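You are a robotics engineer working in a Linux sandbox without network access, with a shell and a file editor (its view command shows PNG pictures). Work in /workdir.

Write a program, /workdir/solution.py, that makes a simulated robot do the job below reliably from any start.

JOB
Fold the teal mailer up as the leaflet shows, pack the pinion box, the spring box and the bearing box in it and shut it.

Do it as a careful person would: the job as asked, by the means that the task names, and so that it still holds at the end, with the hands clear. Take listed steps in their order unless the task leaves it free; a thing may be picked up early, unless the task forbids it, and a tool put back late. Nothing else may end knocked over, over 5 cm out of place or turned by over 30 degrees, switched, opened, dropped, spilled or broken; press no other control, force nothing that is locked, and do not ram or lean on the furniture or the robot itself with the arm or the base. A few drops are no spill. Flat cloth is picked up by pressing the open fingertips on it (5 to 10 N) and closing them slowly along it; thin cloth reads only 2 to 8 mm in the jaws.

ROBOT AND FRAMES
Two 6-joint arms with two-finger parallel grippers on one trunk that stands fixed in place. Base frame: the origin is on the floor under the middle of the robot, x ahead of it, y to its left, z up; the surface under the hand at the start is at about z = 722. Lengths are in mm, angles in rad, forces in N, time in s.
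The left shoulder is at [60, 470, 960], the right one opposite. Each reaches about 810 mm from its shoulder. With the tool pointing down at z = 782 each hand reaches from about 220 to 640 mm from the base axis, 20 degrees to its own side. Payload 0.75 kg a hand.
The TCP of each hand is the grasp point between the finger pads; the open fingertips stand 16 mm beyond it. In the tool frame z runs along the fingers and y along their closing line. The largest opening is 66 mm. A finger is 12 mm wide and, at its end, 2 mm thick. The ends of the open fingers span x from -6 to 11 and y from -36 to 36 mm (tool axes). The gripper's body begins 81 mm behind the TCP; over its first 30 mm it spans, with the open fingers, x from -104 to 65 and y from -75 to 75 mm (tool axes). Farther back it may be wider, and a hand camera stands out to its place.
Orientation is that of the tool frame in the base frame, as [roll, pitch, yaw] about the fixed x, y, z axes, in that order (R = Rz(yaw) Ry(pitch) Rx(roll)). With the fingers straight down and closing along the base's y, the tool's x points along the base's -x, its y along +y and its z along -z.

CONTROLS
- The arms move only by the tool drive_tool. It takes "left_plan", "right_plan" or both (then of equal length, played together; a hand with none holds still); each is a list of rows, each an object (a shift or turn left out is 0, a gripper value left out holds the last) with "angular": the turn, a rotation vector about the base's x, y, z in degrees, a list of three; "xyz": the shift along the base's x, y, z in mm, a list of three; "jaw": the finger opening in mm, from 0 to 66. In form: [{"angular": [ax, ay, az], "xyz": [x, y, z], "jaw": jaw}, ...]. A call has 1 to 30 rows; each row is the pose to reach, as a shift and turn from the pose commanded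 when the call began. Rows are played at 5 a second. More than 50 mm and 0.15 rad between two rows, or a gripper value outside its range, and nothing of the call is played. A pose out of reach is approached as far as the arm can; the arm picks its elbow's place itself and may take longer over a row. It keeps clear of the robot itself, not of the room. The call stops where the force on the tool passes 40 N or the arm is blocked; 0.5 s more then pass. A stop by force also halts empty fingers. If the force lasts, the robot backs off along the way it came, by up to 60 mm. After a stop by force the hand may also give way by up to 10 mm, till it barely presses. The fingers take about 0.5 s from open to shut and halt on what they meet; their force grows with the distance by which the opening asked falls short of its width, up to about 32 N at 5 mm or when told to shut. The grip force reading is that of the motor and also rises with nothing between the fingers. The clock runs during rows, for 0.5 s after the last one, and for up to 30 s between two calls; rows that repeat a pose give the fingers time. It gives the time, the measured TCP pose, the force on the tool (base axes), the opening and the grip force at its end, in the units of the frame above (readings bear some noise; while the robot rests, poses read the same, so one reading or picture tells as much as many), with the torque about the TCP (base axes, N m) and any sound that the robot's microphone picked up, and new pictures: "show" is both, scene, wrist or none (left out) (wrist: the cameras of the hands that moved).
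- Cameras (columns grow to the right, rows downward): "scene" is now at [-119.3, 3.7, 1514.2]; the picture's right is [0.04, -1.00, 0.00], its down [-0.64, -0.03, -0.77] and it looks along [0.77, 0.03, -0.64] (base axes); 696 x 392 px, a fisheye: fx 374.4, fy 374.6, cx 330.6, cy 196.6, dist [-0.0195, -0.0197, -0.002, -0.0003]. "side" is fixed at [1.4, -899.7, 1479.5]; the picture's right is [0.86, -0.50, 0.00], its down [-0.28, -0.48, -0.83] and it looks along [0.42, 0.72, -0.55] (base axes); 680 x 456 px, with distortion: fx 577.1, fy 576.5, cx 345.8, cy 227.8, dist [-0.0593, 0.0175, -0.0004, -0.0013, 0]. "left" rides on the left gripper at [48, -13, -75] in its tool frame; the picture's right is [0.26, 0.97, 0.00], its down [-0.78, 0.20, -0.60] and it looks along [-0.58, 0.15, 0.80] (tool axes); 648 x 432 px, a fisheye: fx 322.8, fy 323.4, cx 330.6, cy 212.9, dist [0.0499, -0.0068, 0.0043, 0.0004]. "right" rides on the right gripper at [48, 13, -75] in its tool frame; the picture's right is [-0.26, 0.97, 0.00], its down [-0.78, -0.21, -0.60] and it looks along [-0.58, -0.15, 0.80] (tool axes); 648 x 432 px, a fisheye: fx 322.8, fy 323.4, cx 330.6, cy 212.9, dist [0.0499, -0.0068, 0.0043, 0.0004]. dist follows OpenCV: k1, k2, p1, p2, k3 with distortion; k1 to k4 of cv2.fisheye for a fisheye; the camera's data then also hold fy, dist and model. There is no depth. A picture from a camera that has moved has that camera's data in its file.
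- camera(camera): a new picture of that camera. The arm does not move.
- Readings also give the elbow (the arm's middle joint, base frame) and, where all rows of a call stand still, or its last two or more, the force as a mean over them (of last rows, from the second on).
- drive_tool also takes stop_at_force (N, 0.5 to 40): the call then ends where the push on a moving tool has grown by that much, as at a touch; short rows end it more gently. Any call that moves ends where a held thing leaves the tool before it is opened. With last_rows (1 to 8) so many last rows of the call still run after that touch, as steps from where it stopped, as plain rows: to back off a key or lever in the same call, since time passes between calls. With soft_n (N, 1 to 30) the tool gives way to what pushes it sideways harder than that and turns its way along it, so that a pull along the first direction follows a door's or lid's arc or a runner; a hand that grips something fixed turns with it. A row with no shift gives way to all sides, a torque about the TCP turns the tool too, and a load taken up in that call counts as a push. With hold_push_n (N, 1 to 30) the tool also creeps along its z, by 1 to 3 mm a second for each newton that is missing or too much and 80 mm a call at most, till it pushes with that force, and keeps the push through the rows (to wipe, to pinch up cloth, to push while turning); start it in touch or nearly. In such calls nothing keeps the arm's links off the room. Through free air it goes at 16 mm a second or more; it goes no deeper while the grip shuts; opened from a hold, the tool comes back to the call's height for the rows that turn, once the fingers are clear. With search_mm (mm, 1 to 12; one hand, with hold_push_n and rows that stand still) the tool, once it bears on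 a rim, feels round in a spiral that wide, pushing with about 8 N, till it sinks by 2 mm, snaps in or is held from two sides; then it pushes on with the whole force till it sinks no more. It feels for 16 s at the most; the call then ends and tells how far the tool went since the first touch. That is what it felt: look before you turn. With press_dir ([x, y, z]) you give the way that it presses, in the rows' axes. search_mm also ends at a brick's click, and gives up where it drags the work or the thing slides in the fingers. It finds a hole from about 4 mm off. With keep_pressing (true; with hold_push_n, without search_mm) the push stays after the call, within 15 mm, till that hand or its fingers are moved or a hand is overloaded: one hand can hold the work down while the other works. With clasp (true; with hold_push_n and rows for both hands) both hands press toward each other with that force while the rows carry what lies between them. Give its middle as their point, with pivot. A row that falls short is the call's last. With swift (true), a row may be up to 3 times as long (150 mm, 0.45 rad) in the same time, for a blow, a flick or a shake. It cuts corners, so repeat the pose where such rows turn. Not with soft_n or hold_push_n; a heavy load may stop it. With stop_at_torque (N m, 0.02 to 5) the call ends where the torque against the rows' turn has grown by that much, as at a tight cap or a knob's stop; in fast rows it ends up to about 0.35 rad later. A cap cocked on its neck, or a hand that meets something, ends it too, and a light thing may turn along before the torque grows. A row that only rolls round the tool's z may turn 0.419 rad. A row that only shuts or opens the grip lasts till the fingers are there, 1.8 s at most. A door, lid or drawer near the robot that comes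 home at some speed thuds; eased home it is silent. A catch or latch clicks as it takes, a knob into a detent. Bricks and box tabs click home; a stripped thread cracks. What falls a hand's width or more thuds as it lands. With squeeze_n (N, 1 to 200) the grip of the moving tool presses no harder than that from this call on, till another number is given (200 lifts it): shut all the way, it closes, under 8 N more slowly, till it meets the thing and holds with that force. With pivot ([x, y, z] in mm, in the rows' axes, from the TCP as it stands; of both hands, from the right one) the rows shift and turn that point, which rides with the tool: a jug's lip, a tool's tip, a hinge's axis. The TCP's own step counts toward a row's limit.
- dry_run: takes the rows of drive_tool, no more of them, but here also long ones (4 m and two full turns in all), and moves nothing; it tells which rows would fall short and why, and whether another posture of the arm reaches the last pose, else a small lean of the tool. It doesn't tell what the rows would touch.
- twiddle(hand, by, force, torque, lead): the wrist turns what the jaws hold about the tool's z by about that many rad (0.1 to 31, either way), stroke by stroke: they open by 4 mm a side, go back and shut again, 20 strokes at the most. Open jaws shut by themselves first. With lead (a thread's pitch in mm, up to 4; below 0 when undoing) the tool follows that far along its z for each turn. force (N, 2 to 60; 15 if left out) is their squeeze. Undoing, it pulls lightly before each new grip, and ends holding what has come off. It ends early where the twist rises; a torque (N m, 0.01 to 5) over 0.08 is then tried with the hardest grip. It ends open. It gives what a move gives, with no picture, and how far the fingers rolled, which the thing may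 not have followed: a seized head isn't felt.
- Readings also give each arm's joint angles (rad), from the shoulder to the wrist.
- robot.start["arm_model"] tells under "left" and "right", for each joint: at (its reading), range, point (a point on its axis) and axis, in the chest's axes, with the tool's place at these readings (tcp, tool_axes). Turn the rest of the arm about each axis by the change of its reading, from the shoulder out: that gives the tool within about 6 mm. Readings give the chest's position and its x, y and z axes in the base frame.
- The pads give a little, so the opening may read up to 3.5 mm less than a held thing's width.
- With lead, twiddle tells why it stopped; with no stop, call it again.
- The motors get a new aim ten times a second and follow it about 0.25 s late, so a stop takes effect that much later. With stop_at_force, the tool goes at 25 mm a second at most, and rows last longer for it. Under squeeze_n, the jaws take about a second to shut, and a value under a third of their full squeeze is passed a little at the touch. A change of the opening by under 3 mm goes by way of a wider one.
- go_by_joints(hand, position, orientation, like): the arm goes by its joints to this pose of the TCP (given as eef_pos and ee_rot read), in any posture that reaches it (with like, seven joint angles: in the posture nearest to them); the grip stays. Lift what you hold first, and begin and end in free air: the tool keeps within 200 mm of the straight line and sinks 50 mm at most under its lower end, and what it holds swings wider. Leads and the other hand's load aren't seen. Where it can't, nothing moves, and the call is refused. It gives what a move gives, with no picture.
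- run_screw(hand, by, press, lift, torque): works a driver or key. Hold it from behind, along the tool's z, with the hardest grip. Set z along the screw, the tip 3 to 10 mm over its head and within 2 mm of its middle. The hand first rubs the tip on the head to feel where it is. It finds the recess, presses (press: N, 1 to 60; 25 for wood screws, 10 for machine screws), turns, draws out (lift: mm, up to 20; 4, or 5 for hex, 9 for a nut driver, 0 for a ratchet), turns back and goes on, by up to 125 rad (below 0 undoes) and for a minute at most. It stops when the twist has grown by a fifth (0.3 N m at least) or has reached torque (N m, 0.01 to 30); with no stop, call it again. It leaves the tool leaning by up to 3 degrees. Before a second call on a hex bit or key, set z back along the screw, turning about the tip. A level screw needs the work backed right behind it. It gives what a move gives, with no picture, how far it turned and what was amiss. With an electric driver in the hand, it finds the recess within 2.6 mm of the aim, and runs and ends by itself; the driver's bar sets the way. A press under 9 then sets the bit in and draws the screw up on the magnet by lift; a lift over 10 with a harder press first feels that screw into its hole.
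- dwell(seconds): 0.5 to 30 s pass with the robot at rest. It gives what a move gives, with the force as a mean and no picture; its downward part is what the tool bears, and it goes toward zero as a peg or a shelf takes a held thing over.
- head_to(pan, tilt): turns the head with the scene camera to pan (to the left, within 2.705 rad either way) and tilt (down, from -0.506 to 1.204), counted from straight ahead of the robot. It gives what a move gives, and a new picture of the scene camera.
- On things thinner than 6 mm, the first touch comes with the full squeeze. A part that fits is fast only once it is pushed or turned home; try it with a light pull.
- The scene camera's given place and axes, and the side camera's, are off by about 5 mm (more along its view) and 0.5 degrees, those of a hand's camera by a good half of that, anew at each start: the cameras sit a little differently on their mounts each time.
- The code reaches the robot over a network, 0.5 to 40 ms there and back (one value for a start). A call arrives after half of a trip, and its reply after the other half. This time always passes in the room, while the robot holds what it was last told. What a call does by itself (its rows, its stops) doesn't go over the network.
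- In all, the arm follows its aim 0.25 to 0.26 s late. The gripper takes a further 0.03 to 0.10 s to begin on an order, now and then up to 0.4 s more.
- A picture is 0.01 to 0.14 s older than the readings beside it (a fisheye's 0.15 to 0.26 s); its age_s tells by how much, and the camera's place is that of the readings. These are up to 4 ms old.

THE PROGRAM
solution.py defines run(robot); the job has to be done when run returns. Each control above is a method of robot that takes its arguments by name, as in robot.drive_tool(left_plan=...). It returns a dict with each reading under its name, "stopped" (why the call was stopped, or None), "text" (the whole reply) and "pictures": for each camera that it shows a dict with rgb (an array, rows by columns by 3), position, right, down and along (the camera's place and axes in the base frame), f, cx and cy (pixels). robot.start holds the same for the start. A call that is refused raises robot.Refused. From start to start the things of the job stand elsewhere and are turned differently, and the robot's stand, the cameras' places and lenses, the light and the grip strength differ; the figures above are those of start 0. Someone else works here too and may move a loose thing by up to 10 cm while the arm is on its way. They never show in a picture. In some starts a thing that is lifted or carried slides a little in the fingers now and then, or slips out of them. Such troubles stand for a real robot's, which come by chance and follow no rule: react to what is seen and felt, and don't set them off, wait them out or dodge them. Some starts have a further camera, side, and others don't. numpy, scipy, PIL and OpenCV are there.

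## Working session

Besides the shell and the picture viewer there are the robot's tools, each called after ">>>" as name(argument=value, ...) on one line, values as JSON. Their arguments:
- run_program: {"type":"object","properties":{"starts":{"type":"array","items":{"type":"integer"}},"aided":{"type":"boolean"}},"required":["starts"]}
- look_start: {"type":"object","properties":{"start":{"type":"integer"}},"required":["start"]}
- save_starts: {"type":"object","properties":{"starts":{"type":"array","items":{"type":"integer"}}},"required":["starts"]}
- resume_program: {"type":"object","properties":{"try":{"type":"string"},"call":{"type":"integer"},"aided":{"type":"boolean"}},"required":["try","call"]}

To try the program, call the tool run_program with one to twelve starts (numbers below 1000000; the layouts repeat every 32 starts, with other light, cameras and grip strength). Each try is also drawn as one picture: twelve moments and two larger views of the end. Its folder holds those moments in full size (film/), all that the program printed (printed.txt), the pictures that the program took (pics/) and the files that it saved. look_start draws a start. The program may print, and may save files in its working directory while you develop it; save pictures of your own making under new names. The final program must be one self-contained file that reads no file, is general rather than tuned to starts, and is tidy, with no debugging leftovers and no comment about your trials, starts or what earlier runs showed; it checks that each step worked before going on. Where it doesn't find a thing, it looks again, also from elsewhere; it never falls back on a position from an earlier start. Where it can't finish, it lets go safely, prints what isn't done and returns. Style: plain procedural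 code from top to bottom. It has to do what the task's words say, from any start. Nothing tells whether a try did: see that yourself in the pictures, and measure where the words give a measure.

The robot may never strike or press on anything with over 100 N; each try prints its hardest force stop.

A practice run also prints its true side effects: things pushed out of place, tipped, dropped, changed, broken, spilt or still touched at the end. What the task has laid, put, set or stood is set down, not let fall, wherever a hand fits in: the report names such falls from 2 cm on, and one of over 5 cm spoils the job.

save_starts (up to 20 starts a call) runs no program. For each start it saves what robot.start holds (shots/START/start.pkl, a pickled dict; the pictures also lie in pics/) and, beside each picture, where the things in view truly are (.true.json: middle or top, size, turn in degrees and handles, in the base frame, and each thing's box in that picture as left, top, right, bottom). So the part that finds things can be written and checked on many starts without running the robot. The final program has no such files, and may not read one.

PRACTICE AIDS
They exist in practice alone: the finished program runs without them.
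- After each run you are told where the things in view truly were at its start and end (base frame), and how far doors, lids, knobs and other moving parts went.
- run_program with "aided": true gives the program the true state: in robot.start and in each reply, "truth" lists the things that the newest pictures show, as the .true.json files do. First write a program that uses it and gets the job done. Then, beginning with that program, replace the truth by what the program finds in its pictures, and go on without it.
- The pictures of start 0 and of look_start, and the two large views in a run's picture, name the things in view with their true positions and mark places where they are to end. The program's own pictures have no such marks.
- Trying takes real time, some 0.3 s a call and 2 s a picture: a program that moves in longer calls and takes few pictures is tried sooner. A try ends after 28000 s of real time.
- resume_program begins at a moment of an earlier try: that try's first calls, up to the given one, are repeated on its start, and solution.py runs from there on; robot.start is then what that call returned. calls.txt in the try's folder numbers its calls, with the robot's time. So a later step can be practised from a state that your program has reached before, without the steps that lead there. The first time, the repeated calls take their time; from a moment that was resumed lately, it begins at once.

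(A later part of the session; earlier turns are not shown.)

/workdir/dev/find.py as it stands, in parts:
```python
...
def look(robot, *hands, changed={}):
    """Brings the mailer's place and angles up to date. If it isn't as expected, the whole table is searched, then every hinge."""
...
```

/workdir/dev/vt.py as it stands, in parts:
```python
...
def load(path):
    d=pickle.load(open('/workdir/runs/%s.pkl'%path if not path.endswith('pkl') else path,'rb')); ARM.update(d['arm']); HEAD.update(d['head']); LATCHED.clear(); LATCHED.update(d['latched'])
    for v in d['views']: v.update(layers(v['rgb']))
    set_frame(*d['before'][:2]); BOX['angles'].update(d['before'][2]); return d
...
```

```bash
cd /workdir; python3 - <<'E'
import pickle,sys,glob; sys.path.insert(0,'dev')
import numpy as np
for f in sorted(glob.glob('runs/074_start20/look[56]*.pkl')):
    L=pickle.load(open(f,'rb')); T=L['true']; print(f[-7:-4],list(L['changed']),T.get('pose'),{k[:3]:v[:2] for k,v in T.items() if 'box' in k})
E
sed -n '/^== 14/,$p' runs/074_start20/log.txt | cut -c1-130
```

```text
505 [] [364.  74.  89.] {'pin': ([368.0, 78.0, 733.0], -90.0), 'spr': ([367.0, 81.0, 749.0], -91.0), 'bea': ([366.0, 76.0, 765.0], -91.0)}
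509 [] [364.  74.  89.] {'pin': ([368.0, 78.0, 733.0], -90.0), 'spr': ([367.0, 81.0, 749.0], -91.0), 'bea': ([366.0, 76.0, 765.0], -91.0)}
519 [] [393.  91.  -1.] {'pin': ([397.0, 87.0, 733.0], 180.0), 'spr': ([400.0, 88.0, 749.0], 179.0), 'bea': ([395.0, 89.0, 765.0], 179.0)}
524 [] [393.  91.  -1.] {'pin': ([397.0, 87.0, 733.0], 180.0), 'spr': ([400.0, 88.0, 749.0], 179.0), 'bea': ([395.0, 89.0, 765.0], 179.0)}
531 [] [393.  91.  -1.] {'pin': ([397.0, 87.0, 733.0], 180.0), 'spr': ([400.0, 88.0, 749.0], 179.0), 'bea': ([395.0, 89.0, 765.0], 179.0)}
541 ['back', 'right wing'] [393.  91.  -1.] {'pin': ([398.0, 87.0, 733.0], 180.0), 'spr': ([401.0, 89.0, 749.0], 179.0), 'bea': ([395.0, 89.0, 765.0], 179.0)}
549 [] [393.  92.  -1.] {'pin': ([397.0, 88.0, 733.0], 180.0), 'spr': ([400.0, 90.0, 749.0], 179.0), 'bea': ([395.0, 90.0, 765.0], 180.0)}
555 [] [393.  92.  -1.] {'pin': ([397.0, 88.0, 733.0], 180.0), 'spr': ([400.0, 90.0, 749.0], 179.0), 'bea': ([395.0, 90.0, 765.0], 180.0)}
564 ['back', 'left wing'] [393.  93.   0.] {'pin': ([397.0, 89.0, 733.0], -180.0), 'spr': ([400.0, 90.0, 749.0], 179.0), 'bea': ([395.0, 91.0, 765.0], 180.0)}
568 [] [393.  93.   0.] {'pin': ([397.0, 89.0, 733.0], -180.0), 'spr': ([400.0, 90.0, 749.0], 179.0), 'bea': ([395.0, 91.0, 765.0], 180.0)}
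575 ['tuck'] [393.  93.   0.] {'pin': ([397.0, 89.0, 733.0], -180.0), 'spr': ([400.0, 91.0, 749.0], 179.0), 'bea': ([395.0, 91.0, 765.0], 180.0)}
596 ['lid', 'tuck'] [392.  93.   0.] {'pin': ([397.0, 89.0, 733.0], -180.0), 'spr': ([400.0, 90.0, 749.0], 180.0), 'bea': ([416.0, 90.0, 765.0], -180.0)}
== 14 turning it back
  509 look sl (360,82,90) s0.67 err [5.4 0.8 0.2]  | 
   512 wall held [-13  80  34] F [-2  0  6] j8  box(-1,5,-0)
   513 turned [-14  81  34] F [-5  3  0] j8  box(-4,-1,1)
  519 look slr (387,101,0) s0.82 err [3.6 2.4 0.2]  | 
MARK m14 call 519 t=880
== 15 the right wing
  524 look sl (386,99,-0) s0.84 err [ 2.4  0.8 -0.1]  | 
  531 look sr (386,98,0) s0.85 err [ 2.3 -0.3  0.1]  | 
   534 wing 150 [ 51 -44 116] F [-10 -10   3] j30 RW=138 box(-2,0,-0)
   535 wing pinched [ 53 -41 116] F [ -9 -10   4] j15 lid=-0 RW=160 box(-2,0,-0)
  541 look sr (386,100,0) s0.90 err [2.  1.2 0.2] back=85/87 RW=92/92 | back=87 RW=92
MARK m15 call 544 t=941
== 16 the left wing
  549 look sr (385,101,0) s0.79 err [1.8 1.2 0.1]  | 
  555 look sl (386,102,0) s0.83 err [2.1 2.8 0. ]  | RT=94 RI=86
   557 wing 150 [ 50  43 116] F [-10   5   3] j30 lid=-4 LW=143 box(-3,-2,1)
   558 wing pinched [ 52  40 115] F [-8  6  4] j15 lid=1 LW=161 box(-3,-2,1)
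  564 look sl (387,103,1) s0.90 err [ 3.3  2.4 -0.4] back=85/86 LW=97/97 | LW=97
MARK m16 call 564 t=986
== 17 shutting the lid
  568 look sl (387,103,0) s0.82 err [ 3.3  2.6 -0.6]  | 
   570 tuck held [ 59  15 172] F [0 1 3] j2  box(-3,-3,1)
   571 tuck bent [ 75  12 161] F [-5  7  7] j2 lid=-11 tuck=97 box(-3,-3,1)
  575 look sl (389,100,1) s0.89 err [ 5.5 -0.7  0. ] tuck=47/48 | lid=2 tuck=48
   580 tuck 75 [-12  15 124] F [-10   9   4] j62 back=91 lid=39 tuck=79 box(-5,1,-0)
   581 corner (49, 96, 28, 54) [-14  11 107] F [-10   8   3] j56 lid=43 tuck=96 box(-5,1,-0)
   582 corner (53, 108, 28, 60) [-18  11  99] F [  7 -10   0] j44 lid=52 tuck=110 box(-5,1,-0)
   NOTE 583 stopped in row 2 (left hand): the held thing left the tool; the commanded pose is now the measured one
   584 corner (58, 115, 28, 62) [-18  11  92] F [ 4 -8  2] j37 lid=57 tuck=122 box(-5,1,-0)
   585 corner (66, 115, 26, 64) [-21  12  82] F [ 6 -9  0] j37 lid=66 box(-5,1,-0)
   586 corner (73, 110, 22, 66) [-21  13  76] F [2 0 5] j36 lid=70 tuck=131 box(-6,2,-0)
   587 lid (72, 66, 15, 60, 2) [-35  15  73] F [-2  5  2] j60 tuck=101 box(-6,2,-0)
   588 lid (80, 70, 5, 66, 3) [-48  16  67] F [-6  7  3] j66 lid=84 tuck=94 box(-6,2,-0)
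   589 lid (90, 74, 0, 66, 4) [-51  16  61] F [-5  9 10] j66 lid=91 tuck=88 box(-6,2,-0)
   590 lid (92, 74, 0, 66, 10) [-51  16  61] F [-4  6 20] j66  box(-6,2,-0)
  596 look sl (386,103,2) s0.71 err [2.9 2.2 0.6] lid=86/91 tuck=95/88 | 
MARK m17 call 600 t=1067
```

```bash
cd /workdir; ls; ls dev; wc -l dev/*.py; cat dev/devsol.py
```

```text
dev
old
pics
runs
shots
solution.py
start0
__pycache__
blank.png
build.py
cal1.pkl
calposes.py
coll.py
core.py
core_old.py
devsol.py
drv.py
dv.py
ed.py
ex.py
exp_lid.py
find.py
flat.py
fr.py
job.py
kin.py
leaflet.pkl
lib.py
lid_ok.py
main.py
model.py
mont.py
off.py
offl.py
pr.sh
see.py
sim.py
util.py
vt.py
vtest.py
    26 dev/build.py
     0 dev/calposes.py
    49 dev/coll.py
   231 dev/core.py
   224 dev/core_old.py
     3 dev/devsol.py
    95 dev/drv.py
   109 dev/dv.py
     4 dev/ed.py
    23 dev/ex.py
    38 dev/exp_lid.py
   120 dev/find.py
    49 dev/flat.py
    21 dev/fr.py
   640 dev/job.py
    36 dev/kin.py
   102 dev/lib.py
    18 dev/lid_ok.py
   213 dev/main.py
    25 dev/model.py
    17 dev/mont.py
    39 dev/off.py
    19 dev/offl.py
   276 dev/see.py
    79 dev/sim.py
    30 dev/util.py
    29 dev/vt.py
    16 dev/vtest.py
  2531 total
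import sys; sys.path.insert(0,'/workdir/dev')
import drv
def run(robot): drv.drive(robot, override=False)
```

```bash
cd /workdir; cat dev/job.py
```

```text
from find import *


def say(*a): pass


# ---------------------------------------------------------------- moving about the mailer
ROOM = {}
PARK = {"left": (np.array([350.0, 290, 985]), orient(-75, 0)), "right": (np.array([350.0, -250, 985]), orient(75, 0))}


def tip_to(p, R, jaw=None, push=None, finger=0.0, free=False):
    """A leg that takes a fingertip (finger mm along the closing line) to p, all in the mailer's frame."""
    M = BOX["axes"]
    return BOX["at"] + M @ (np.array(p, float) - R @ (TIP + finger * Y)), M @ R, jaw, None if push is None else M @ push, free


def tip_now(hand, finger=0.0):
    P, R = hand_pose(hand)
    return BOX["axes"].T @ (P + R @ (TIP + finger * Y) - BOX["at"])


def on_panel(name, p, angles=None):
    turn, shift = panel_frame(name, angles or BOX["angles"])
    return turn @ np.array(p, float) + shift


def park(robot, *hands):
    move(robot, step=40, **{hand: [(*PARK[hand], 66, None, True)] for hand in hands})


def arrive(robot, hand, hover, via=(), changed={}):
    """Goes to a hover pose and looks from there; follows a mailer that isn't where it was."""
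    for _ in range(3):
        leg = hover()
        move(robot, step=40, **{hand: [*via, leg]})
        look(robot, hand, changed=changed)
        if np.linalg.norm(hover()[0] - leg[0]) < 15:
            return
        via = ()
    raise Trouble("the mailer does not lie still")


def within_room(at, yaw):
    """The nearest place where the mailer, turned that way, keeps off the leaflet and the tray."""
    points = np.vstack([on_panel(name, [*corner, 0]) for name in PANELS for corner in OUTLINES[name]]) @ rot_z(rad(yaw)).T
    x, low = min(at[0], ROOM["far"] - points[:, 0].max()), points[points[:, 2] < 30]
    return np.array([x, max(at[1], (np.interp(x + low[:, 0], *ROOM["tray"]) + 9 - low[:, 1]).max())])


def lies_at(goal, yaw, reach=14, turn=6):
    return np.linalg.norm(BOX["at"][:2] - within_room(goal, yaw)) < reach and abs(BOX["yaw"] - yaw) < turn


def carry(robot, leg, goal, yaw, middle=None):
    """Slides the gripped mailer over the table, stepping aside from the tray ahead of time.
    leg gives the grip in the mailer's frame."""
    start, way = BOX["at"][:2], []
    shares, stops = ([0, 1], [start, goal]) if middle is None else ([0, 0.35, 0.65, 1], [start, middle, middle, goal])
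    times = np.linspace(0, 1, int(np.clip(abs(yaw - BOX["yaw"]) / 7, 10, 26)) + 1)
    yaws = BOX["yaw"] + (yaw - BOX["yaw"]) * times
    places = np.array([within_room([np.interp(t, shares, v) for v in zip(*stops)], turned) for t, turned in zip(times, yaws)])
    for index, turned in enumerate(yaws):
        set_frame((places[index, 0], places[index:index + 4, 1].max()), turned)
        way.append(leg())
    move(robot, step=14, left=way)


def press_down(robot, hand, p, R, hover, force):
    """The shut fingers press the mailer on the table, and stay there."""
    if "hold" in BOX and BOX["hold"][0] == hand and np.linalg.norm(tip_now(hand) - p) < 9:
        return
    unhold(robot)
    arrive(robot, hand, lambda: tip_to(p + hover, R, 0, free=True))
    move(robot, step=30, **{hand: [tip_to(p + 8 * Z, R)]})
    trim(robot, [hand], 2)
    move(robot, step=5, **{hand: [tip_to(p, R), tip_to(p, R, push=-force * Z)]})
    BOX["hold"] = hand, p, R


def hold_base(robot, x, y, heading, spin, force=20, tilt=46):
    R = orient(heading - BOX["yaw"], tilt, spin)
    press_down(robot, "right", np.array([x, y, 4.0]), R, 70 * Z - 30 * R[:, 2], force)


def hold_wall(robot, side, hand, x=-20, y=60, tilt=62, force=26):
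    s = SIDES[side]
    press_down(robot, hand, np.array([x, s * y, 65.0]), orient(-90 * s, tilt, 90 * s), np.array([0, 30 * s, 50]), force)


def unhold(robot):
    if "hold" in BOX:
        hand, p, R = BOX.pop("hold")
        move(robot, step=20, **{hand: [tip_to(p + 6 * Z, R), tip_to(p + 15 * Z - 60 * R[:, 2], R), tip_to(p + 70 * Z - 80 * R[:, 2], R)]})


def back_off(robot):
    """The hands that aren't holding the mailer down let go, draw back and go aside."""
    for hand in HANDS:
        P, R = hand_pose(hand)
        if hand != BOX.get("hold", [None])[0] and np.linalg.norm(P - PARK[hand][0]) > 40:
            jaw, drawn = min(66, ARM[hand]["width"] + 14), P - 50 * R[:, 2] + 20 * Z
            high = np.array([*drawn[:2], max(drawn[2], PARK[hand][0][2] - 30)])
            for way in ([(P + 3 * Z, R, jaw, None, False)] * 3, [(drawn, R, jaw, None, False)], [(high, R, jaw, None, False)]):
                try:
                    move(robot, step=15, squeeze_n=200, **{hand: way})
                except Trouble:
                    continue
            park(robot, hand)


# ---------------------------------------------------------------- lifting flat card
def clamp_lift(robot, name, across, length, flip, top):
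    """One finger presses at the hinge, the other on the flap's edge; rolling the hand tips the flap up."""
    _, out, distance = HINGES[name]
    hinge, span = out * distance + across + 3 * Z, min(66, length + 10)
    inside, level, press = span - length - 2.5, np.degrees(2.4 / span), -18 * Z
    top -= np.clip(BOX["angles"][name] - 2, 0, 15)

    def leg(lift, tilt, jaw, width, push=None, free=False):
        R = orient(np.degrees(np.arctan2(-out[1], -out[0])), tilt, 90 * flip)
        return tip_to(hinge - out * inside + lift * Z, R, jaw, push, flip * width / 2, free)

    arrive(robot, "left", lambda: leg(70, level, span, span, free=True))
    move(robot, step=30, left=[leg(6, level, span, span)])
    trim(robot, ["left"])
    move(robot, step=4, left=[leg(0, level, span, span), leg(0, level, span, span, press)])
    press = press + np.clip(ARM["left"]["force"][2] - 22, 0, 8) * Z
    move(robot, step=4, left=[leg(0, level, span - 14, span - 2.5, press)] * 2, squeeze_n=10)
    width = ARM["left"]["width"]
    say(robot, "clamped", "left")
    if width < span - 10.5:
        move(robot, step=15, squeeze_n=200, left=[leg(6, level, width, width), leg(60, level, span, span)])
        return
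    move(robot, step=12, left=[leg(0, -t, span - 14, width, press) for t in np.linspace(0, top, 5)[1:]])
    say(robot, "rolled", "left")
    now = ARM["left"]["width"]
    move(robot, step=5, left=[leg(0, -top, span - 14, width)] * 2 + [leg(2, -top, now + 2, width), leg(6, -top, span, width)])
    move(robot, step=15, squeeze_n=200, left=[leg(15, -top, span, width), leg(60, 0, span, width)])
    look(robot, "left", changed={name: (0, 25)})


def ear_leg(lift, jaw=None, angle=0, free=False):
    """Both fingers on the edges of the left back ear, clear above the slot beside it; it turns with the back wall."""
    turn, shift = panel_frame("back", {"back": angle})
    return tip_to(turn @ [81.7, 103, 5.6 + lift] + shift, turn @ orient(180, 2.5, -90), jaw, free=free)


def take_ear(robot):
    """Lifts the ear a little, if need be, and grips it across its width."""
    for least in (13, 15, 18, 20, 20):
        if BOX["angles"]["left back ear"] < least:
            clamp_lift(robot, "left back ear", 77 * X, 49.5, -1, 42)
        if BOX["angles"]["left back ear"] < 13:
            continue
        arrive(robot, "left", lambda: ear_leg(55, 66, free=True))
        for lift in (4, 0):
            move(robot, step=25, left=[ear_leg(lift)])
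            trim(robot, ["left"], 1.5)
        move(robot, step=4, squeeze_n=20, left=[ear_leg(0, jaw) for jaw in (66, 46, 46)])
        say(robot, "ear held", "left")
        if 50 < ARM["left"]["width"] < 61:
            return
        move(robot, step=20, left=[ear_leg(2, 66), ear_leg(55)])
        look(robot, "left", changed={"left back ear": (0, 35)})
    raise Trouble("the ear slips from the fingers")


def drag_by_ear(robot, goal, yaw):
    take_ear(robot)
    carry(robot, lambda: ear_leg(3), goal, yaw)
    say(robot, "carried", "left")
    move(robot, step=20, squeeze_n=200, left=[ear_leg(1), ear_leg(1, 64), ear_leg(1, 64), ear_leg(20, 64), ear_leg(55, 66)])
    look(robot, "left", "right")


def lift_by_ear(robot):
    """Raises the back wall a little by its ear, then presses that ear flat, since a bent one would prop the wall up."""
    def over_ear(z):
        return tip_to([62, 116, z], orient(180, 2.5, -90), 0)

    take_ear(robot)
    move(robot, step=10, left=[ear_leg(1, None, angle) for angle in np.linspace(0, 50, 6)])
    say(robot, "lifted", "left")
    move(robot, step=12, squeeze_n=200, left=[ear_leg(1, None, 35), ear_leg(1, None, 22), ear_leg(2, 66, 22),
                                              ear_leg(2, 66, 22), ear_leg(35, 66, 22)])
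    move(robot, step=12, left=[over_ear(45), over_ear(45), over_ear(5), over_ear(5)])
    say(robot, "ear flat", "left")
    move(robot, step=25, left=[over_ear(40), ear_leg(70, 66, 22)])
    look(robot, "left", changed={"back": (0, 35), "left back ear": (0, 30)})


# ---------------------------------------------------------------- back wall and front wall
def on_wall(name, y, radius, angle):
    """A point on the outer face of the front or back wall, that far from its hinge."""
    out = HINGES[name][1]
    return on_panel(name, out * (51.5 + radius) + y * Y, {name: angle})


def crease(robot, wall, leg, finger=0.0):
    """Presses an overfolded wall ever harder, till it is bent so far that it will stay upright."""
    out, angle = HINGES[wall][1], 140
    for force in (10, 16, 21, 25, 28, 30, 30, 32, 32, 32):
        slant = out * np.sin(rad(angle + 5)) + Z * (1 - np.cos(rad(angle + 5)))
        move(robot, step=5, left=[leg(angle, -force * slant / np.linalg.norm(slant))] * 6)
        p = tip_now("left", finger)
        angle = max(angle, np.degrees(np.arctan2(p[2] - 1.5, p @ out - 51.5)) + 3)
        say(robot, "crease %d %.0f" % (force, angle), "left")
        if angle >= 156.5 or np.linalg.norm(ARM["left"]["force"]) > 26:
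            break
    return angle


def fold_back_wall(robot):
    """The shut fingers go under the tuck and sweep it over; then they slide down and crease the wall."""
    def leg(radius, angle, y=42, push=None, free=False):
        tilt = np.interp(angle, [10, 40, 120, 140], [45, 55, 55, 45])
        return tip_to(on_wall("back", y, radius, angle), orient(-105, tilt, -90), 0, push, 0, free)

    hold_base(robot, -35, -77, 82, 22, 18, 48)
    if BOX["angles"]["back"] < 12:
        lift_by_ear(robot)
    now = BOX["angles"]["back"]
    if now < 12:
        return
    move(robot, step=40, left=[leg(185, now + 25, 150, free=True), leg(182, max(7, now - 18), 100), leg(180, max(6, now - 18), 55)])
    sweep = ((178, 20), (175, 35), (172, 50), (170, 65), (168, 80), (160, 96), (138, 108), (120, 118))
    move(robot, step=22, left=[leg(radius, angle) for radius, angle in sweep if angle > now - 10])
    say(robot, "up", "left")
    move(robot, step=15, left=[leg(100, 128, 36), leg(75, 132, 30), leg(50, 134, 25), leg(50, 140, 25)])
    angle = crease(robot, "back", lambda angle, push: leg(50, angle, 25, push))
    move(robot, step=15, left=[leg(50, angle, 25), leg(50, 132, 25), leg(100, 125, 36), leg(150, 112), leg(165, 95),
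                               leg(168, 75), leg(180, 68, 150)])
    unhold(robot)
    park(robot, "left", "right")
    BOX["angles"].update({"right back ear": -30, "left back ear": -30, "right wing": -15})
    look(robot, "left", "right", changed={"back": (10, 105), "left back ear": (-45, 20), "right back ear": (-45, 5), "right wing": (-30, 5)})


def drag_by_tuck(robot, goal, yaw):
    def leg(lift, jaw=None, aside=0, free=False):
        return tip_to(on_panel("tuck", [244, 35 + aside, 1.5]) + lift * Z, orient(0, 0, 90), jaw, free=free)

    arrive(robot, "left", lambda: leg(0, 66, 75, True))
    move(robot, step=25, left=[leg(0), leg(0)])
    move(robot, left=[leg(0, 0)] * 2)
    say(robot, "tuck held", "left")
    carry(robot, lambda: leg(4), goal, yaw)
    move(robot, step=20, left=[leg(0), leg(0, 50), leg(0, 66), leg(0, 66, 110)])
    park(robot, "left")
    look(robot, "left", "right")


def fold_front_wall(robot):
    """The near finger's pad scoops the wall's upper edge; past the upright, its tip creases the wall."""
    def leg(angle, push=None, back=0.0, lift=0.0, free=False):
        jaw, tilt = np.interp(angle, [60, 140], [66, 26]), np.interp(angle, [15, 90, 140], [3, 20, 33])
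        p = on_wall("front", 22 if held > -62 else -19, 61 if angle < 70 else 49, angle)
        if angle < 70:
            p = p - rot_y(-rad(tilt)) @ Z * min(14, p[2] - 2.5)
        return tip_to(p - back * X + lift * Z, orient(0, tilt, 90), jaw, push, -jaw / 2, free)

    first, held = max(10, BOX["angles"]["front"] - 15), np.clip(110 - BOX["at"][1], -76, -52)
    hold_base(robot, 26, held, 78, 90, 22)
    arrive(robot, "left", lambda: leg(first, None, 4, 60, True))
    move(robot, step=30, left=[leg(first, None, 4, 6)])
    trim(robot, ["left"])
    move(robot, step=8, left=[leg(first, None, 4)] + [leg(a) for a in (12, 17, 24, 32, 45, 60, 75, 95) if a > first])
    say(robot, "up", "left")
    move(robot, step=12, left=[leg(120), leg(140)])
    angle = crease(robot, "front", leg, -13)
    move(robot, step=12, left=[leg(a) for a in (angle, 140, 120, 95, 75)] + [leg(75, None, 5, 70)])
    BOX["angles"].update({"right front ear": -35, "left front ear": -35})
    look(robot, "left", changed={"front": (5, 105), "left front ear": (-45, 5), "right front ear": (-45, 5)})


def square_walls(robot):
    """Nudges the front wall, and the back wall by the tuck, to the upright; any farther and the wing would bar the side flap."""
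    def leg(x, z, free=False):
        return tip_to([x, 20, z], orient(0, 12, 90), 0, free=free)

    move(robot, step=40, left=[leg(-80, 150, True), leg(-80, 45)])
    move(robot, step=6, left=[leg(-51, 45)])
    say(robot, "front squared", "left")
    move(robot, step=30, left=[leg(-75, 45), leg(-75, 180), leg(-40, 245), leg(110, 245), leg(115, 200)])
    move(robot, step=12, left=[leg(59, 200)])
    say(robot, "back squared", "left")
    move(robot, step=30, left=[leg(90, 200), leg(90, 245)])
    park(robot, "left")
    look(robot, "left", changed={"back": (75, 100), "front": (75, 100)})


# ---------------------------------------------------------------- side walls
LEAN = 12


def fold_ear(robot, side, wall):
    """The shut fingers push an ear far round and keep it there a while, so that it stays square."""
    s, e, ear = SIDES[side], 1 if wall == "back" else -1, "%s %s ear" % (side, wall)

    def leg(angle, away=0, free=False):
        p = on_panel(ear, [e * 72.5, s * np.interp(angle, [10, 60], [120, 113.5]), -3], {wall: 88, ear: max(angle, 0)})
        p = p + min(angle, 0) * np.array([-e, s * 0.15, 0])
        R = orient(s * np.interp(angle, [10, 120], [-102, -58] if wall == "back" else [-85, -86]), 50, s * e * 90)
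        return tip_to(p + away * np.array([0, s * 0.6, 0.8]), R, 0, free=free)

    first = np.clip(BOX["angles"][ear] - 20, -55, 40)
    via = tip_to([-10, s * 165, 190], orient(-90 * s, 0, 0), 66, free=True)
    move(robot, step=40, left=[via, leg(first, 70, True), leg(first)])
    trim(robot, ["left"], 2)
< truncated lines 311-346 >
...00)])
    say(robot, "curled", "left")
    move(robot, step=20, left=[leg(*curl(43, a)) for a in (70, 35, 0)] + [arc(70), arc(52), leg(185, 110), leg(185, 160)])
    park(robot, "left")
    BOX["angles"].update({side + " top": 22, side + " inner": 22})
    look(robot, "left", changed={side + " outer": (0, 55)})


def roll_flap(robot, side):
    """The open jaws roll the inner wall over the ears; a stroke straight down creases the wall's top; a pinch snaps the tabs home."""
    def leg(y, z, jaw=66, finger=-1, tilt=10, push=None, free=False):
        return flap_leg(side, y, z, tilt, jaw, finger, LEAN, np.interp(y + 30 * (finger < 0), [110, 200], [0, 25]), push, free)

    move(robot, step=40, left=[leg(175, 160, 50, tilt=8, free=True), leg(165, 86, 50, tilt=8)])
    trim(robot, ["left"], 2)
    move(robot, step=15, left=[leg(135, 84, 50, tilt=8), leg(105, 86, tilt=8), leg(80, 88), leg(62, 85)])
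    say(robot, "upright", "left")
    move(robot, step=8, left=[leg(54, 74), leg(51, 62), leg(87.5, 54, 33, 1)])
    say(robot, "die", "left")
    HEARD.clear()
    move(robot, step=6, left=[leg(86.5, 42, 32, 1, 5), leg(86, 29, 31, 1, 0), leg(86, 17, 31, 1, 0)])
    say(robot, "down", "left")
    for _ in range(3):
        move(robot, step=3, squeeze_n=200, left=[leg(85.5, 18, jaw, 1, 0) for jaw in (25, 19, 13)])
        move(robot, step=3, left=[leg(80, 19, 0, 0, 0)] * 3)
        say(robot, "pinched", "left")
        move(robot, step=2, left=[leg(80, 19, 0, 0, 0)] * 3 + [leg(80, 5, 0, 0, 0)], squeeze_n=10)
        say(robot, "dragged", "left")
        clicked = any("click" in sound for sound in HEARD)
        if clicked:
            break
    move(robot, step=8, left=[leg(80, 24, 30, 0, 0)] * 2 + [leg(80, 80, 30, 0, 0)], squeeze_n=200)
    if clicked:
        move(robot, step=8, left=[leg(78.5, 72, 0, 0, 0)])
        trim(robot, ["left"])
        move(robot, step=3, left=[leg(78.5, 64, 0, 0, 0, -9 * Z)] * 2)
        say(robot, "seated", "left")
    move(robot, step=20, left=[leg(80, 95, 30, 0, 0), leg(110, 150, 30, 0, 0)])
    park(robot, "left")
    outer, top, inner = [side + " " + part for part in ("outer", "top", "inner")]
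    finished = {outer: 90, top: 92, inner: 88, side + " front ear": 90, side + " back ear": 90}
    BOX["angles"].update(finished)
    look(robot, "left", changed={outer: (0, 95)})
    if clicked and BOX["angles"][outer] > 80:
        BOX["angles"].update(finished)
        LATCHED.update(finished)
    else:
        look(robot, "left", changed={top: (0, 95), inner: (0, 95)})


def turn_round(robot, side, goal, yaw, middle):
    """Takes the mailer by a finished side wall and slides it round."""
    def leg(z, jaw):
        return flap_leg(side, 80, z, 0, jaw, 0, LEAN)

    def above(free=False):
        return tip_to([-30, 0, 235], orient(-90 * SIDES[side], 0, 90 * SIDES[side]), 40, free=free)

    arrive(robot, "left", lambda: leg(150, 40), [above(True)])
    move(robot, step=30, left=[leg(75, 40)])
    trim(robot, ["left"], 2)
    move(robot, step=20, left=[leg(35, 40), leg(35, 0), leg(35, 0)])
    say(robot, "wall held", "left")
    carry(robot, lambda: leg(37, 0), goal, yaw, middle)
    say(robot, "turned", "left")
    move(robot, step=20, left=[leg(35, 0), leg(35, 40), leg(35, 40), leg(110, 40), above()])
    park(robot, "left")
    look(robot, "left", "right")


# ---------------------------------------------------------------- the lid
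def fold_wing(robot, side):
    """One finger sweeps a wing forward, the other backs the lid; they pinch the crease and ease off."""
    s = SIDES[side]

    def leg(angle, force=0, away=0.0, jaw=None, free=False):
        jaw, a = jaw or np.interp(angle, [90, 120, 150], [62, 54, 30]), rad(angle)
        along, normal = np.array([-np.sin(a), s * np.cos(a), 0]), np.array([np.cos(a), s * np.sin(a), 0])
        rest = on_panel("lid", [166, 0, 1.5])[0]
        x = np.interp(angle, [0, 40, 90, 120], [rest, 44, 45, 53]) if force else np.interp(angle, [60, 120], [rest, 53])
        p = np.array([x, s * 72.5, 116]) + np.interp(angle, [-60, 0], [46, 37]) * along + 2 * normal
        return tip_to(p + away * np.array([0, s * 0.8, 0.6]), orient(-90 * s, 55, 0), jaw, -force * normal, -s * jaw / 2, free)

    first = np.clip(BOX["angles"][side + " wing"] - 35, -60, 55)
    via = tip_to([0, 200 * s, 190], orient(-90 * s, 40, 0), 62, free=True)
    arrive(robot, side, lambda: leg(first, away=70, free=True), [via])
    move(robot, step=25, **{side: [leg(first)]})
    trim(robot, [side], 2)
    sweep = [leg(a, np.interp(a, [-30, 40, 130, 150], [0.1, 4, 4, 1])) for a in (-30, 0, 30, 60, 90, 110, 130, 150) if a > first]
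    move(robot, step=10, **{side: sweep})
    say(robot, "wing 150", side)
    move(robot, step=8, **{side: [leg(163, jaw=15)] * 3})
    say(robot, "wing pinched", side)
    take_readings(robot.dwell(seconds=10))
    move(robot, step=4, **{side: [leg(a) for a in (150, 135, 120, 105, 90, 75, 60)]})
    move(robot, step=25, **{side: [leg(60, away=70), via, tip_to([0, 125 * s, 210], orient(-90 * s, 0, 0), 66, free=True)]})
    BOX["angles"][side + " wing"] = 94
    look(robot, side, changed={"back": (82, 95), side + " wing": (-20, 105)})


def bend_tuck(robot):
    """Pinches the upright tuck and tips it forward."""
    def leg(lid, tuck, reach=12, jaw=0, aside=0, free=False):
        p = on_panel("tuck", [212 + reach, 15 + aside, 1.5], {"back": 88, "lid": lid, "tuck": tuck})
        return tip_to(p, orient(0, lid + tuck, 90), jaw, free=free)

    arrive(robot, "left", lambda: leg(0, 0, 30, 62, 95, True))
    move(robot, step=25, left=[leg(0, 0, 30, 62), leg(0, 0, 12, 62)])
    trim(robot, ["left"], 2)
    move(robot, step=20, left=[leg(0, 0)] * 2)
    say(robot, "tuck held", "left")
    move(robot, step=12, left=[leg(-t * 18, t * 100) for t in (0.25, 0.5, 0.75, 1, 1)])
    say(robot, "tuck bent", "left")
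    move(robot, step=12, left=[leg(0, 72), leg(0, 70, 12, 44), leg(0, 62, 12, 44), leg(0, 60, 75, 44)])
    look(robot, "left", changed={"tuck": (0, 70)})


def push_tuck(robot):
    """On a lid that has sprung half open, the shut fingers push the tuck's end back to bend it anew."""
    def leg(share, away=0, lift=0, free=False):
        angles = {"back": 90, "lid": lid + (42 - lid) * share, "tuck": tuck + (110 - tuck) * share}
        return tip_to(on_panel("tuck", [266.5, 15, 1.5], angles) + [-6 - away, 0, lift - 10], orient(0, 0, 90), 0, free=free)

    lid, tuck = BOX["angles"]["lid"], BOX["angles"]["tuck"]
    move(robot, step=30, left=[leg(0, 16, 70, True), leg(0, 16)])
    trim(robot, ["left"], 2)
    move(robot, step=8, left=[leg(share) for share in (0, 0.25, 0.5, 0.75, 1)])
    say(robot, "tuck pushed", "left")
    take_readings(robot.dwell(seconds=5))
    move(robot, step=12, left=[leg(0.75), leg(0.5), leg(0.2, 16), leg(0, 16, 70)])
    look_at_lid(robot)


def look_at_lid(robot):
    move(robot, step=40, left=[tip_to([-10, 170, 170], orient(-90, 0, 0), 66, free=True), tip_to([-10, 190, 75], orient(-90, 15, 0), 66, free=True)])
    look(robot, "left", changed={"lid": (0, 93), "tuck": (16, 95)})
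    park(robot, "left")


def shut_lid(robot):
    """The front finger draws the lid down by its tuck and steers that behind the front wall; the rear one presses it home."""
    def by_tuck(lid, tuck, tilt, jaw=66, force=0):
        p = on_panel("tuck", [240, 15, -0.5], {"back": 91, "lid": lid, "tuck": tuck})
        toward = np.array([51.5, 15, 62.5]) - p
        return tip_to(p, orient(0, tilt, 90), jaw, force * toward / np.linalg.norm(toward), -jaw / 2)

    def by_both(lid, tuck, reach, span):
        angles = {"back": 88, "lid": lid, "tuck": tuck}
        front, rear = on_panel("tuck", [212 + reach, 15, 0], angles), on_panel("lid", [112.5 + span, 15, 0], angles)
        line = rear - front
        return tip_to((front + rear) / 2, orient(0, np.degrees(np.arctan2(line[2], line[0])), 90), np.linalg.norm(line), -2 * Z)

    def by_lid(lid, reach, tilt, jaw, force):
        turn, shift = panel_frame("lid", {"back": 91, "lid": lid})
        return tip_to(turn @ [112.5 + reach, 15, 0] + shift, orient(0, tilt, 90), jaw, force * turn[:, 2], jaw / 2)

    clear = tip_to([-20, 15, 160], orient(0, 0, 90), 66, finger=33)
    if BOX["angles"]["lid"] > 35 and BOX["angles"]["tuck"] < 52:
        push_tuck(robot)
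    lid, tuck = max(BOX["angles"]["lid"], 2), max(BOX["angles"]["tuck"], 49)
    if lid < 60 or tuck < 72:
        def draw(angle, bend=0, force=0):
            return by_tuck(angle, tuck + bend, np.interp(angle, [-12, 36], [20, 3]), 66, force)

        low = max(36, lid + 3)
        move(robot, step=30, left=[tip_to([0, 15, 235], orient(0, 30, 90), 66, free=True),
                                   tip_to([50, 15, 225], orient(0, 20, 90), 66, finger=-33), draw(lid - 14)])
        trim(robot, ["left"], 2)
        move(robot, step=12, left=[draw(lid + 3), draw((lid + 3 + low) / 2, 0, 1), draw(low, 3, 1)])
        corner = ((46, 92, 28, 52), (49, 103, 28, 56), (52, 113, 28, 60), (58, 117, 28, 62), (66, 115, 26, 64), (73, 110, 22, 66))
        legs = [by_tuck(max(42, lid - 3), min(tuck + 26, 84), -3, 62, 2)] + [by_both(max(angle, lid - 3), *rest) for angle, *rest in corner]
        lag = np.zeros(3)
        for P, *rest in legs:
            move(robot, step=8, left=[(P + lag, *rest)])
            miss = P - hand_pose("left")[0]
            lag = np.clip(lag + 0.7 * miss, [-3, 0, 0], [10, 0, 5])
            say(robot, "corner miss %s" % np.round(miss).astype(int), "left")
        if miss[2] < -9:
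            raise Trouble("the tuck stands on the front wall")
        move(robot, step=3, left=[by_lid(74, 66, 15, 60, 3)])
        say(robot, "released", "left")
    else:
        move(robot, step=30, left=[(*clear[:4], True), by_lid(min(lid, 80) - 10, 66, 15, 60, 0)])
    for state in ((80, 70, 5, 66, 3), (90, 74, 0, 66, 4), (92, 80, 0, 66, 10)):
        move(robot, step=10, left=[by_lid(*state)])
        say(robot, "lid %s" % (state,), "left")
    take_readings(robot.dwell(seconds=20))
    move(robot, step=10, left=[clear])
    BOX["angles"].update(back=91, lid=91, tuck=88)
    look_at_lid(robot)


# ---------------------------------------------------------------- packing
def over_part(pose, z, R, jaw, free=False):
    return np.array([pose[0], pose[1], z]) - R @ TIP, R, jaw, None, free


def grips(name, pose):
    """Ways to take a box, each as tool axes and the width between the pads: first across its width, then along its length."""
    heading, (length, width) = pose[2] % 180, SIZES[name]
    yield rot_y(rad(np.interp(pose[0], [255, 290], [7, 0]))) @ orient(heading, 18, 180), width
    for lean in (20, 33, 42):
        yield orient(heading, lean, 0), width
    for lean in (20, 33, 42):
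        if length < 60:
            yield orient(heading - 90, lean, 0), length


def reachable_grip(name, pose):
    for rank, (R, width) in enumerate(grips(name, pose)):
        try:
            for z in (TRAY_FLOOR, TRAY_FLOOR + 70):
                joints_for("right", *over_part(pose, z, R, 66)[:2])
            return rank, R, width
        except Trouble:
            continue
    raise Trouble("the %s is out of reach" % name)


def seek_part(robot, name):
    """Finds a box in the scene picture, else from the right hand at several places."""
    score, pose = find_part(pictures(robot, "scene")[0], name)
    for x, y in ((300, -150), (420, -150), (330, -30), (380, -280)):
        if score > 0.22:
            return pose
        move(robot, step=40, right=[(np.array([x, y, 985.0]), orient(0, 0), 66, None, True)])
        score, pose = max((find_part(view, name) for view in pictures(robot, "scene", "right")), key=lambda result: result[0])
    raise Trouble("the %s is not to be seen" % name)


def pick(robot, name):
    """Takes a box with the right hand, after a last look from just above it.
    Gives the grip's rank and axes, how high the fingertips are over the box's bottom, and where it lay."""
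    pose = seek_part(robot, name)
    for gap in (12, 12, 12, 9, 9, 7, 7):
        rank, R, width = reachable_grip(name, pose)
        move(robot, step=40, right=[over_part(pose, TRAY_FLOOR + 65, R, 66, True)])
        score, now = find_part(pictures(robot, "right")[0], name, middle=pose[:2], span=260)
        spotted(robot, name, score, now)
        if score < 0.3:
            park(robot, "right")
            now = seek_part(robot, name)
        moved, pose = np.linalg.norm(now[:2] - pose[:2]), now
        if score < 0.3 or moved > 10:
            continue
        rank, R, width = reachable_grip(name, pose)
        wide = width + gap
        move(robot, step=25, right=[over_part(pose, TRAY_FLOOR + 26, R, wide)])
        trim(robot, ["right"])
        move(robot, step=8, squeeze_n=200, right=[over_part(pose, TRAY_FLOOR + 4, R, jaw) for jaw in (wide, wide, width + 4, 0, 0)])
        say(robot, "picked", "right")
        depth = tip_now("right")[2] + TABLE - TRAY_FLOOR
        if abs(ARM["right"]["width"] - width + 1.5) < 4 and depth < 13:
            move(robot, step=15, right=[over_part(pose, TRAY_FLOOR + 40, R, 0)])
            return rank, R, max(depth, 3), pose
        move(robot, step=20, right=[over_part(pose, TRAY_FLOOR + z, R, wide) for z in (depth, depth, depth, 30, 65)])
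    raise Trouble("the %s cannot be gripped" % name)


def lay_in(robot, name, R, depth, floor):
    """Carries the held box over the front wall and sets it down in the middle; tells whether it arrived."""
    R = BOX["axes"].T @ R
    R = rot_z(np.arctan(R[0, 1] / R[1, 1])) @ R

    def leg(x, z, jaw=None):
        return tip_to([x, 0, z], R, jaw)

    move(robot, step=22, right=[leg(-110, 76 + depth), leg(-5, 76 + depth), leg(3, floor + depth + 12)])
    width = ARM["right"]["width"]
    if width > SIZES[name][1] - 8:
        trim(robot, ["right"])
        move(robot, step=5, right=[leg(3, floor + depth + 0.5)] * 2)
        say(robot, "set", "right")
        move(robot, right=[leg(3, floor + depth + 0.5, width + 8)] * 3 + [leg(3, floor + depth + 6, width + 16)])
    move(robot, step=20, right=[leg(1, floor + 30, 66), leg(-5, 85, 66), leg(-10, 110, 66)])
    score, pose = find_part(pictures(robot, "right")[0], name, TABLE + floor, BOX["at"][:2], 120)
    spotted(robot, name, score, pose)
    move(robot, step=30, right=[leg(-110, 135)])
    return score > 0.45


def set_on_tray(robot, pose, R, depth):
    P, now = hand_pose("right")
    move(robot, step=20, right=[(P + 30 * Z, now, 0, None, False), over_part(pose, TRAY_FLOOR + 75, R, 0), over_part(pose, TRAY_FLOOR + 14, R, 0)])
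    trim(robot, ["right"])
    wide = ARM["right"]["width"] + 14
    move(robot, step=5, right=[over_part(pose, TRAY_FLOOR + depth, R, jaw) for jaw in (0, 0, wide, wide, wide)])
    move(robot, step=25, right=[over_part(pose, TRAY_FLOOR + 30, R, wide), over_part(pose, TRAY_FLOOR + 65, R, 66)])


def in_mailer(pose):
    return (np.abs((pose[:2] - BOX["at"][:2]) @ BOX["axes"][:2, :2]) < [50, 75]).all()


def spotted(*a): pass
```

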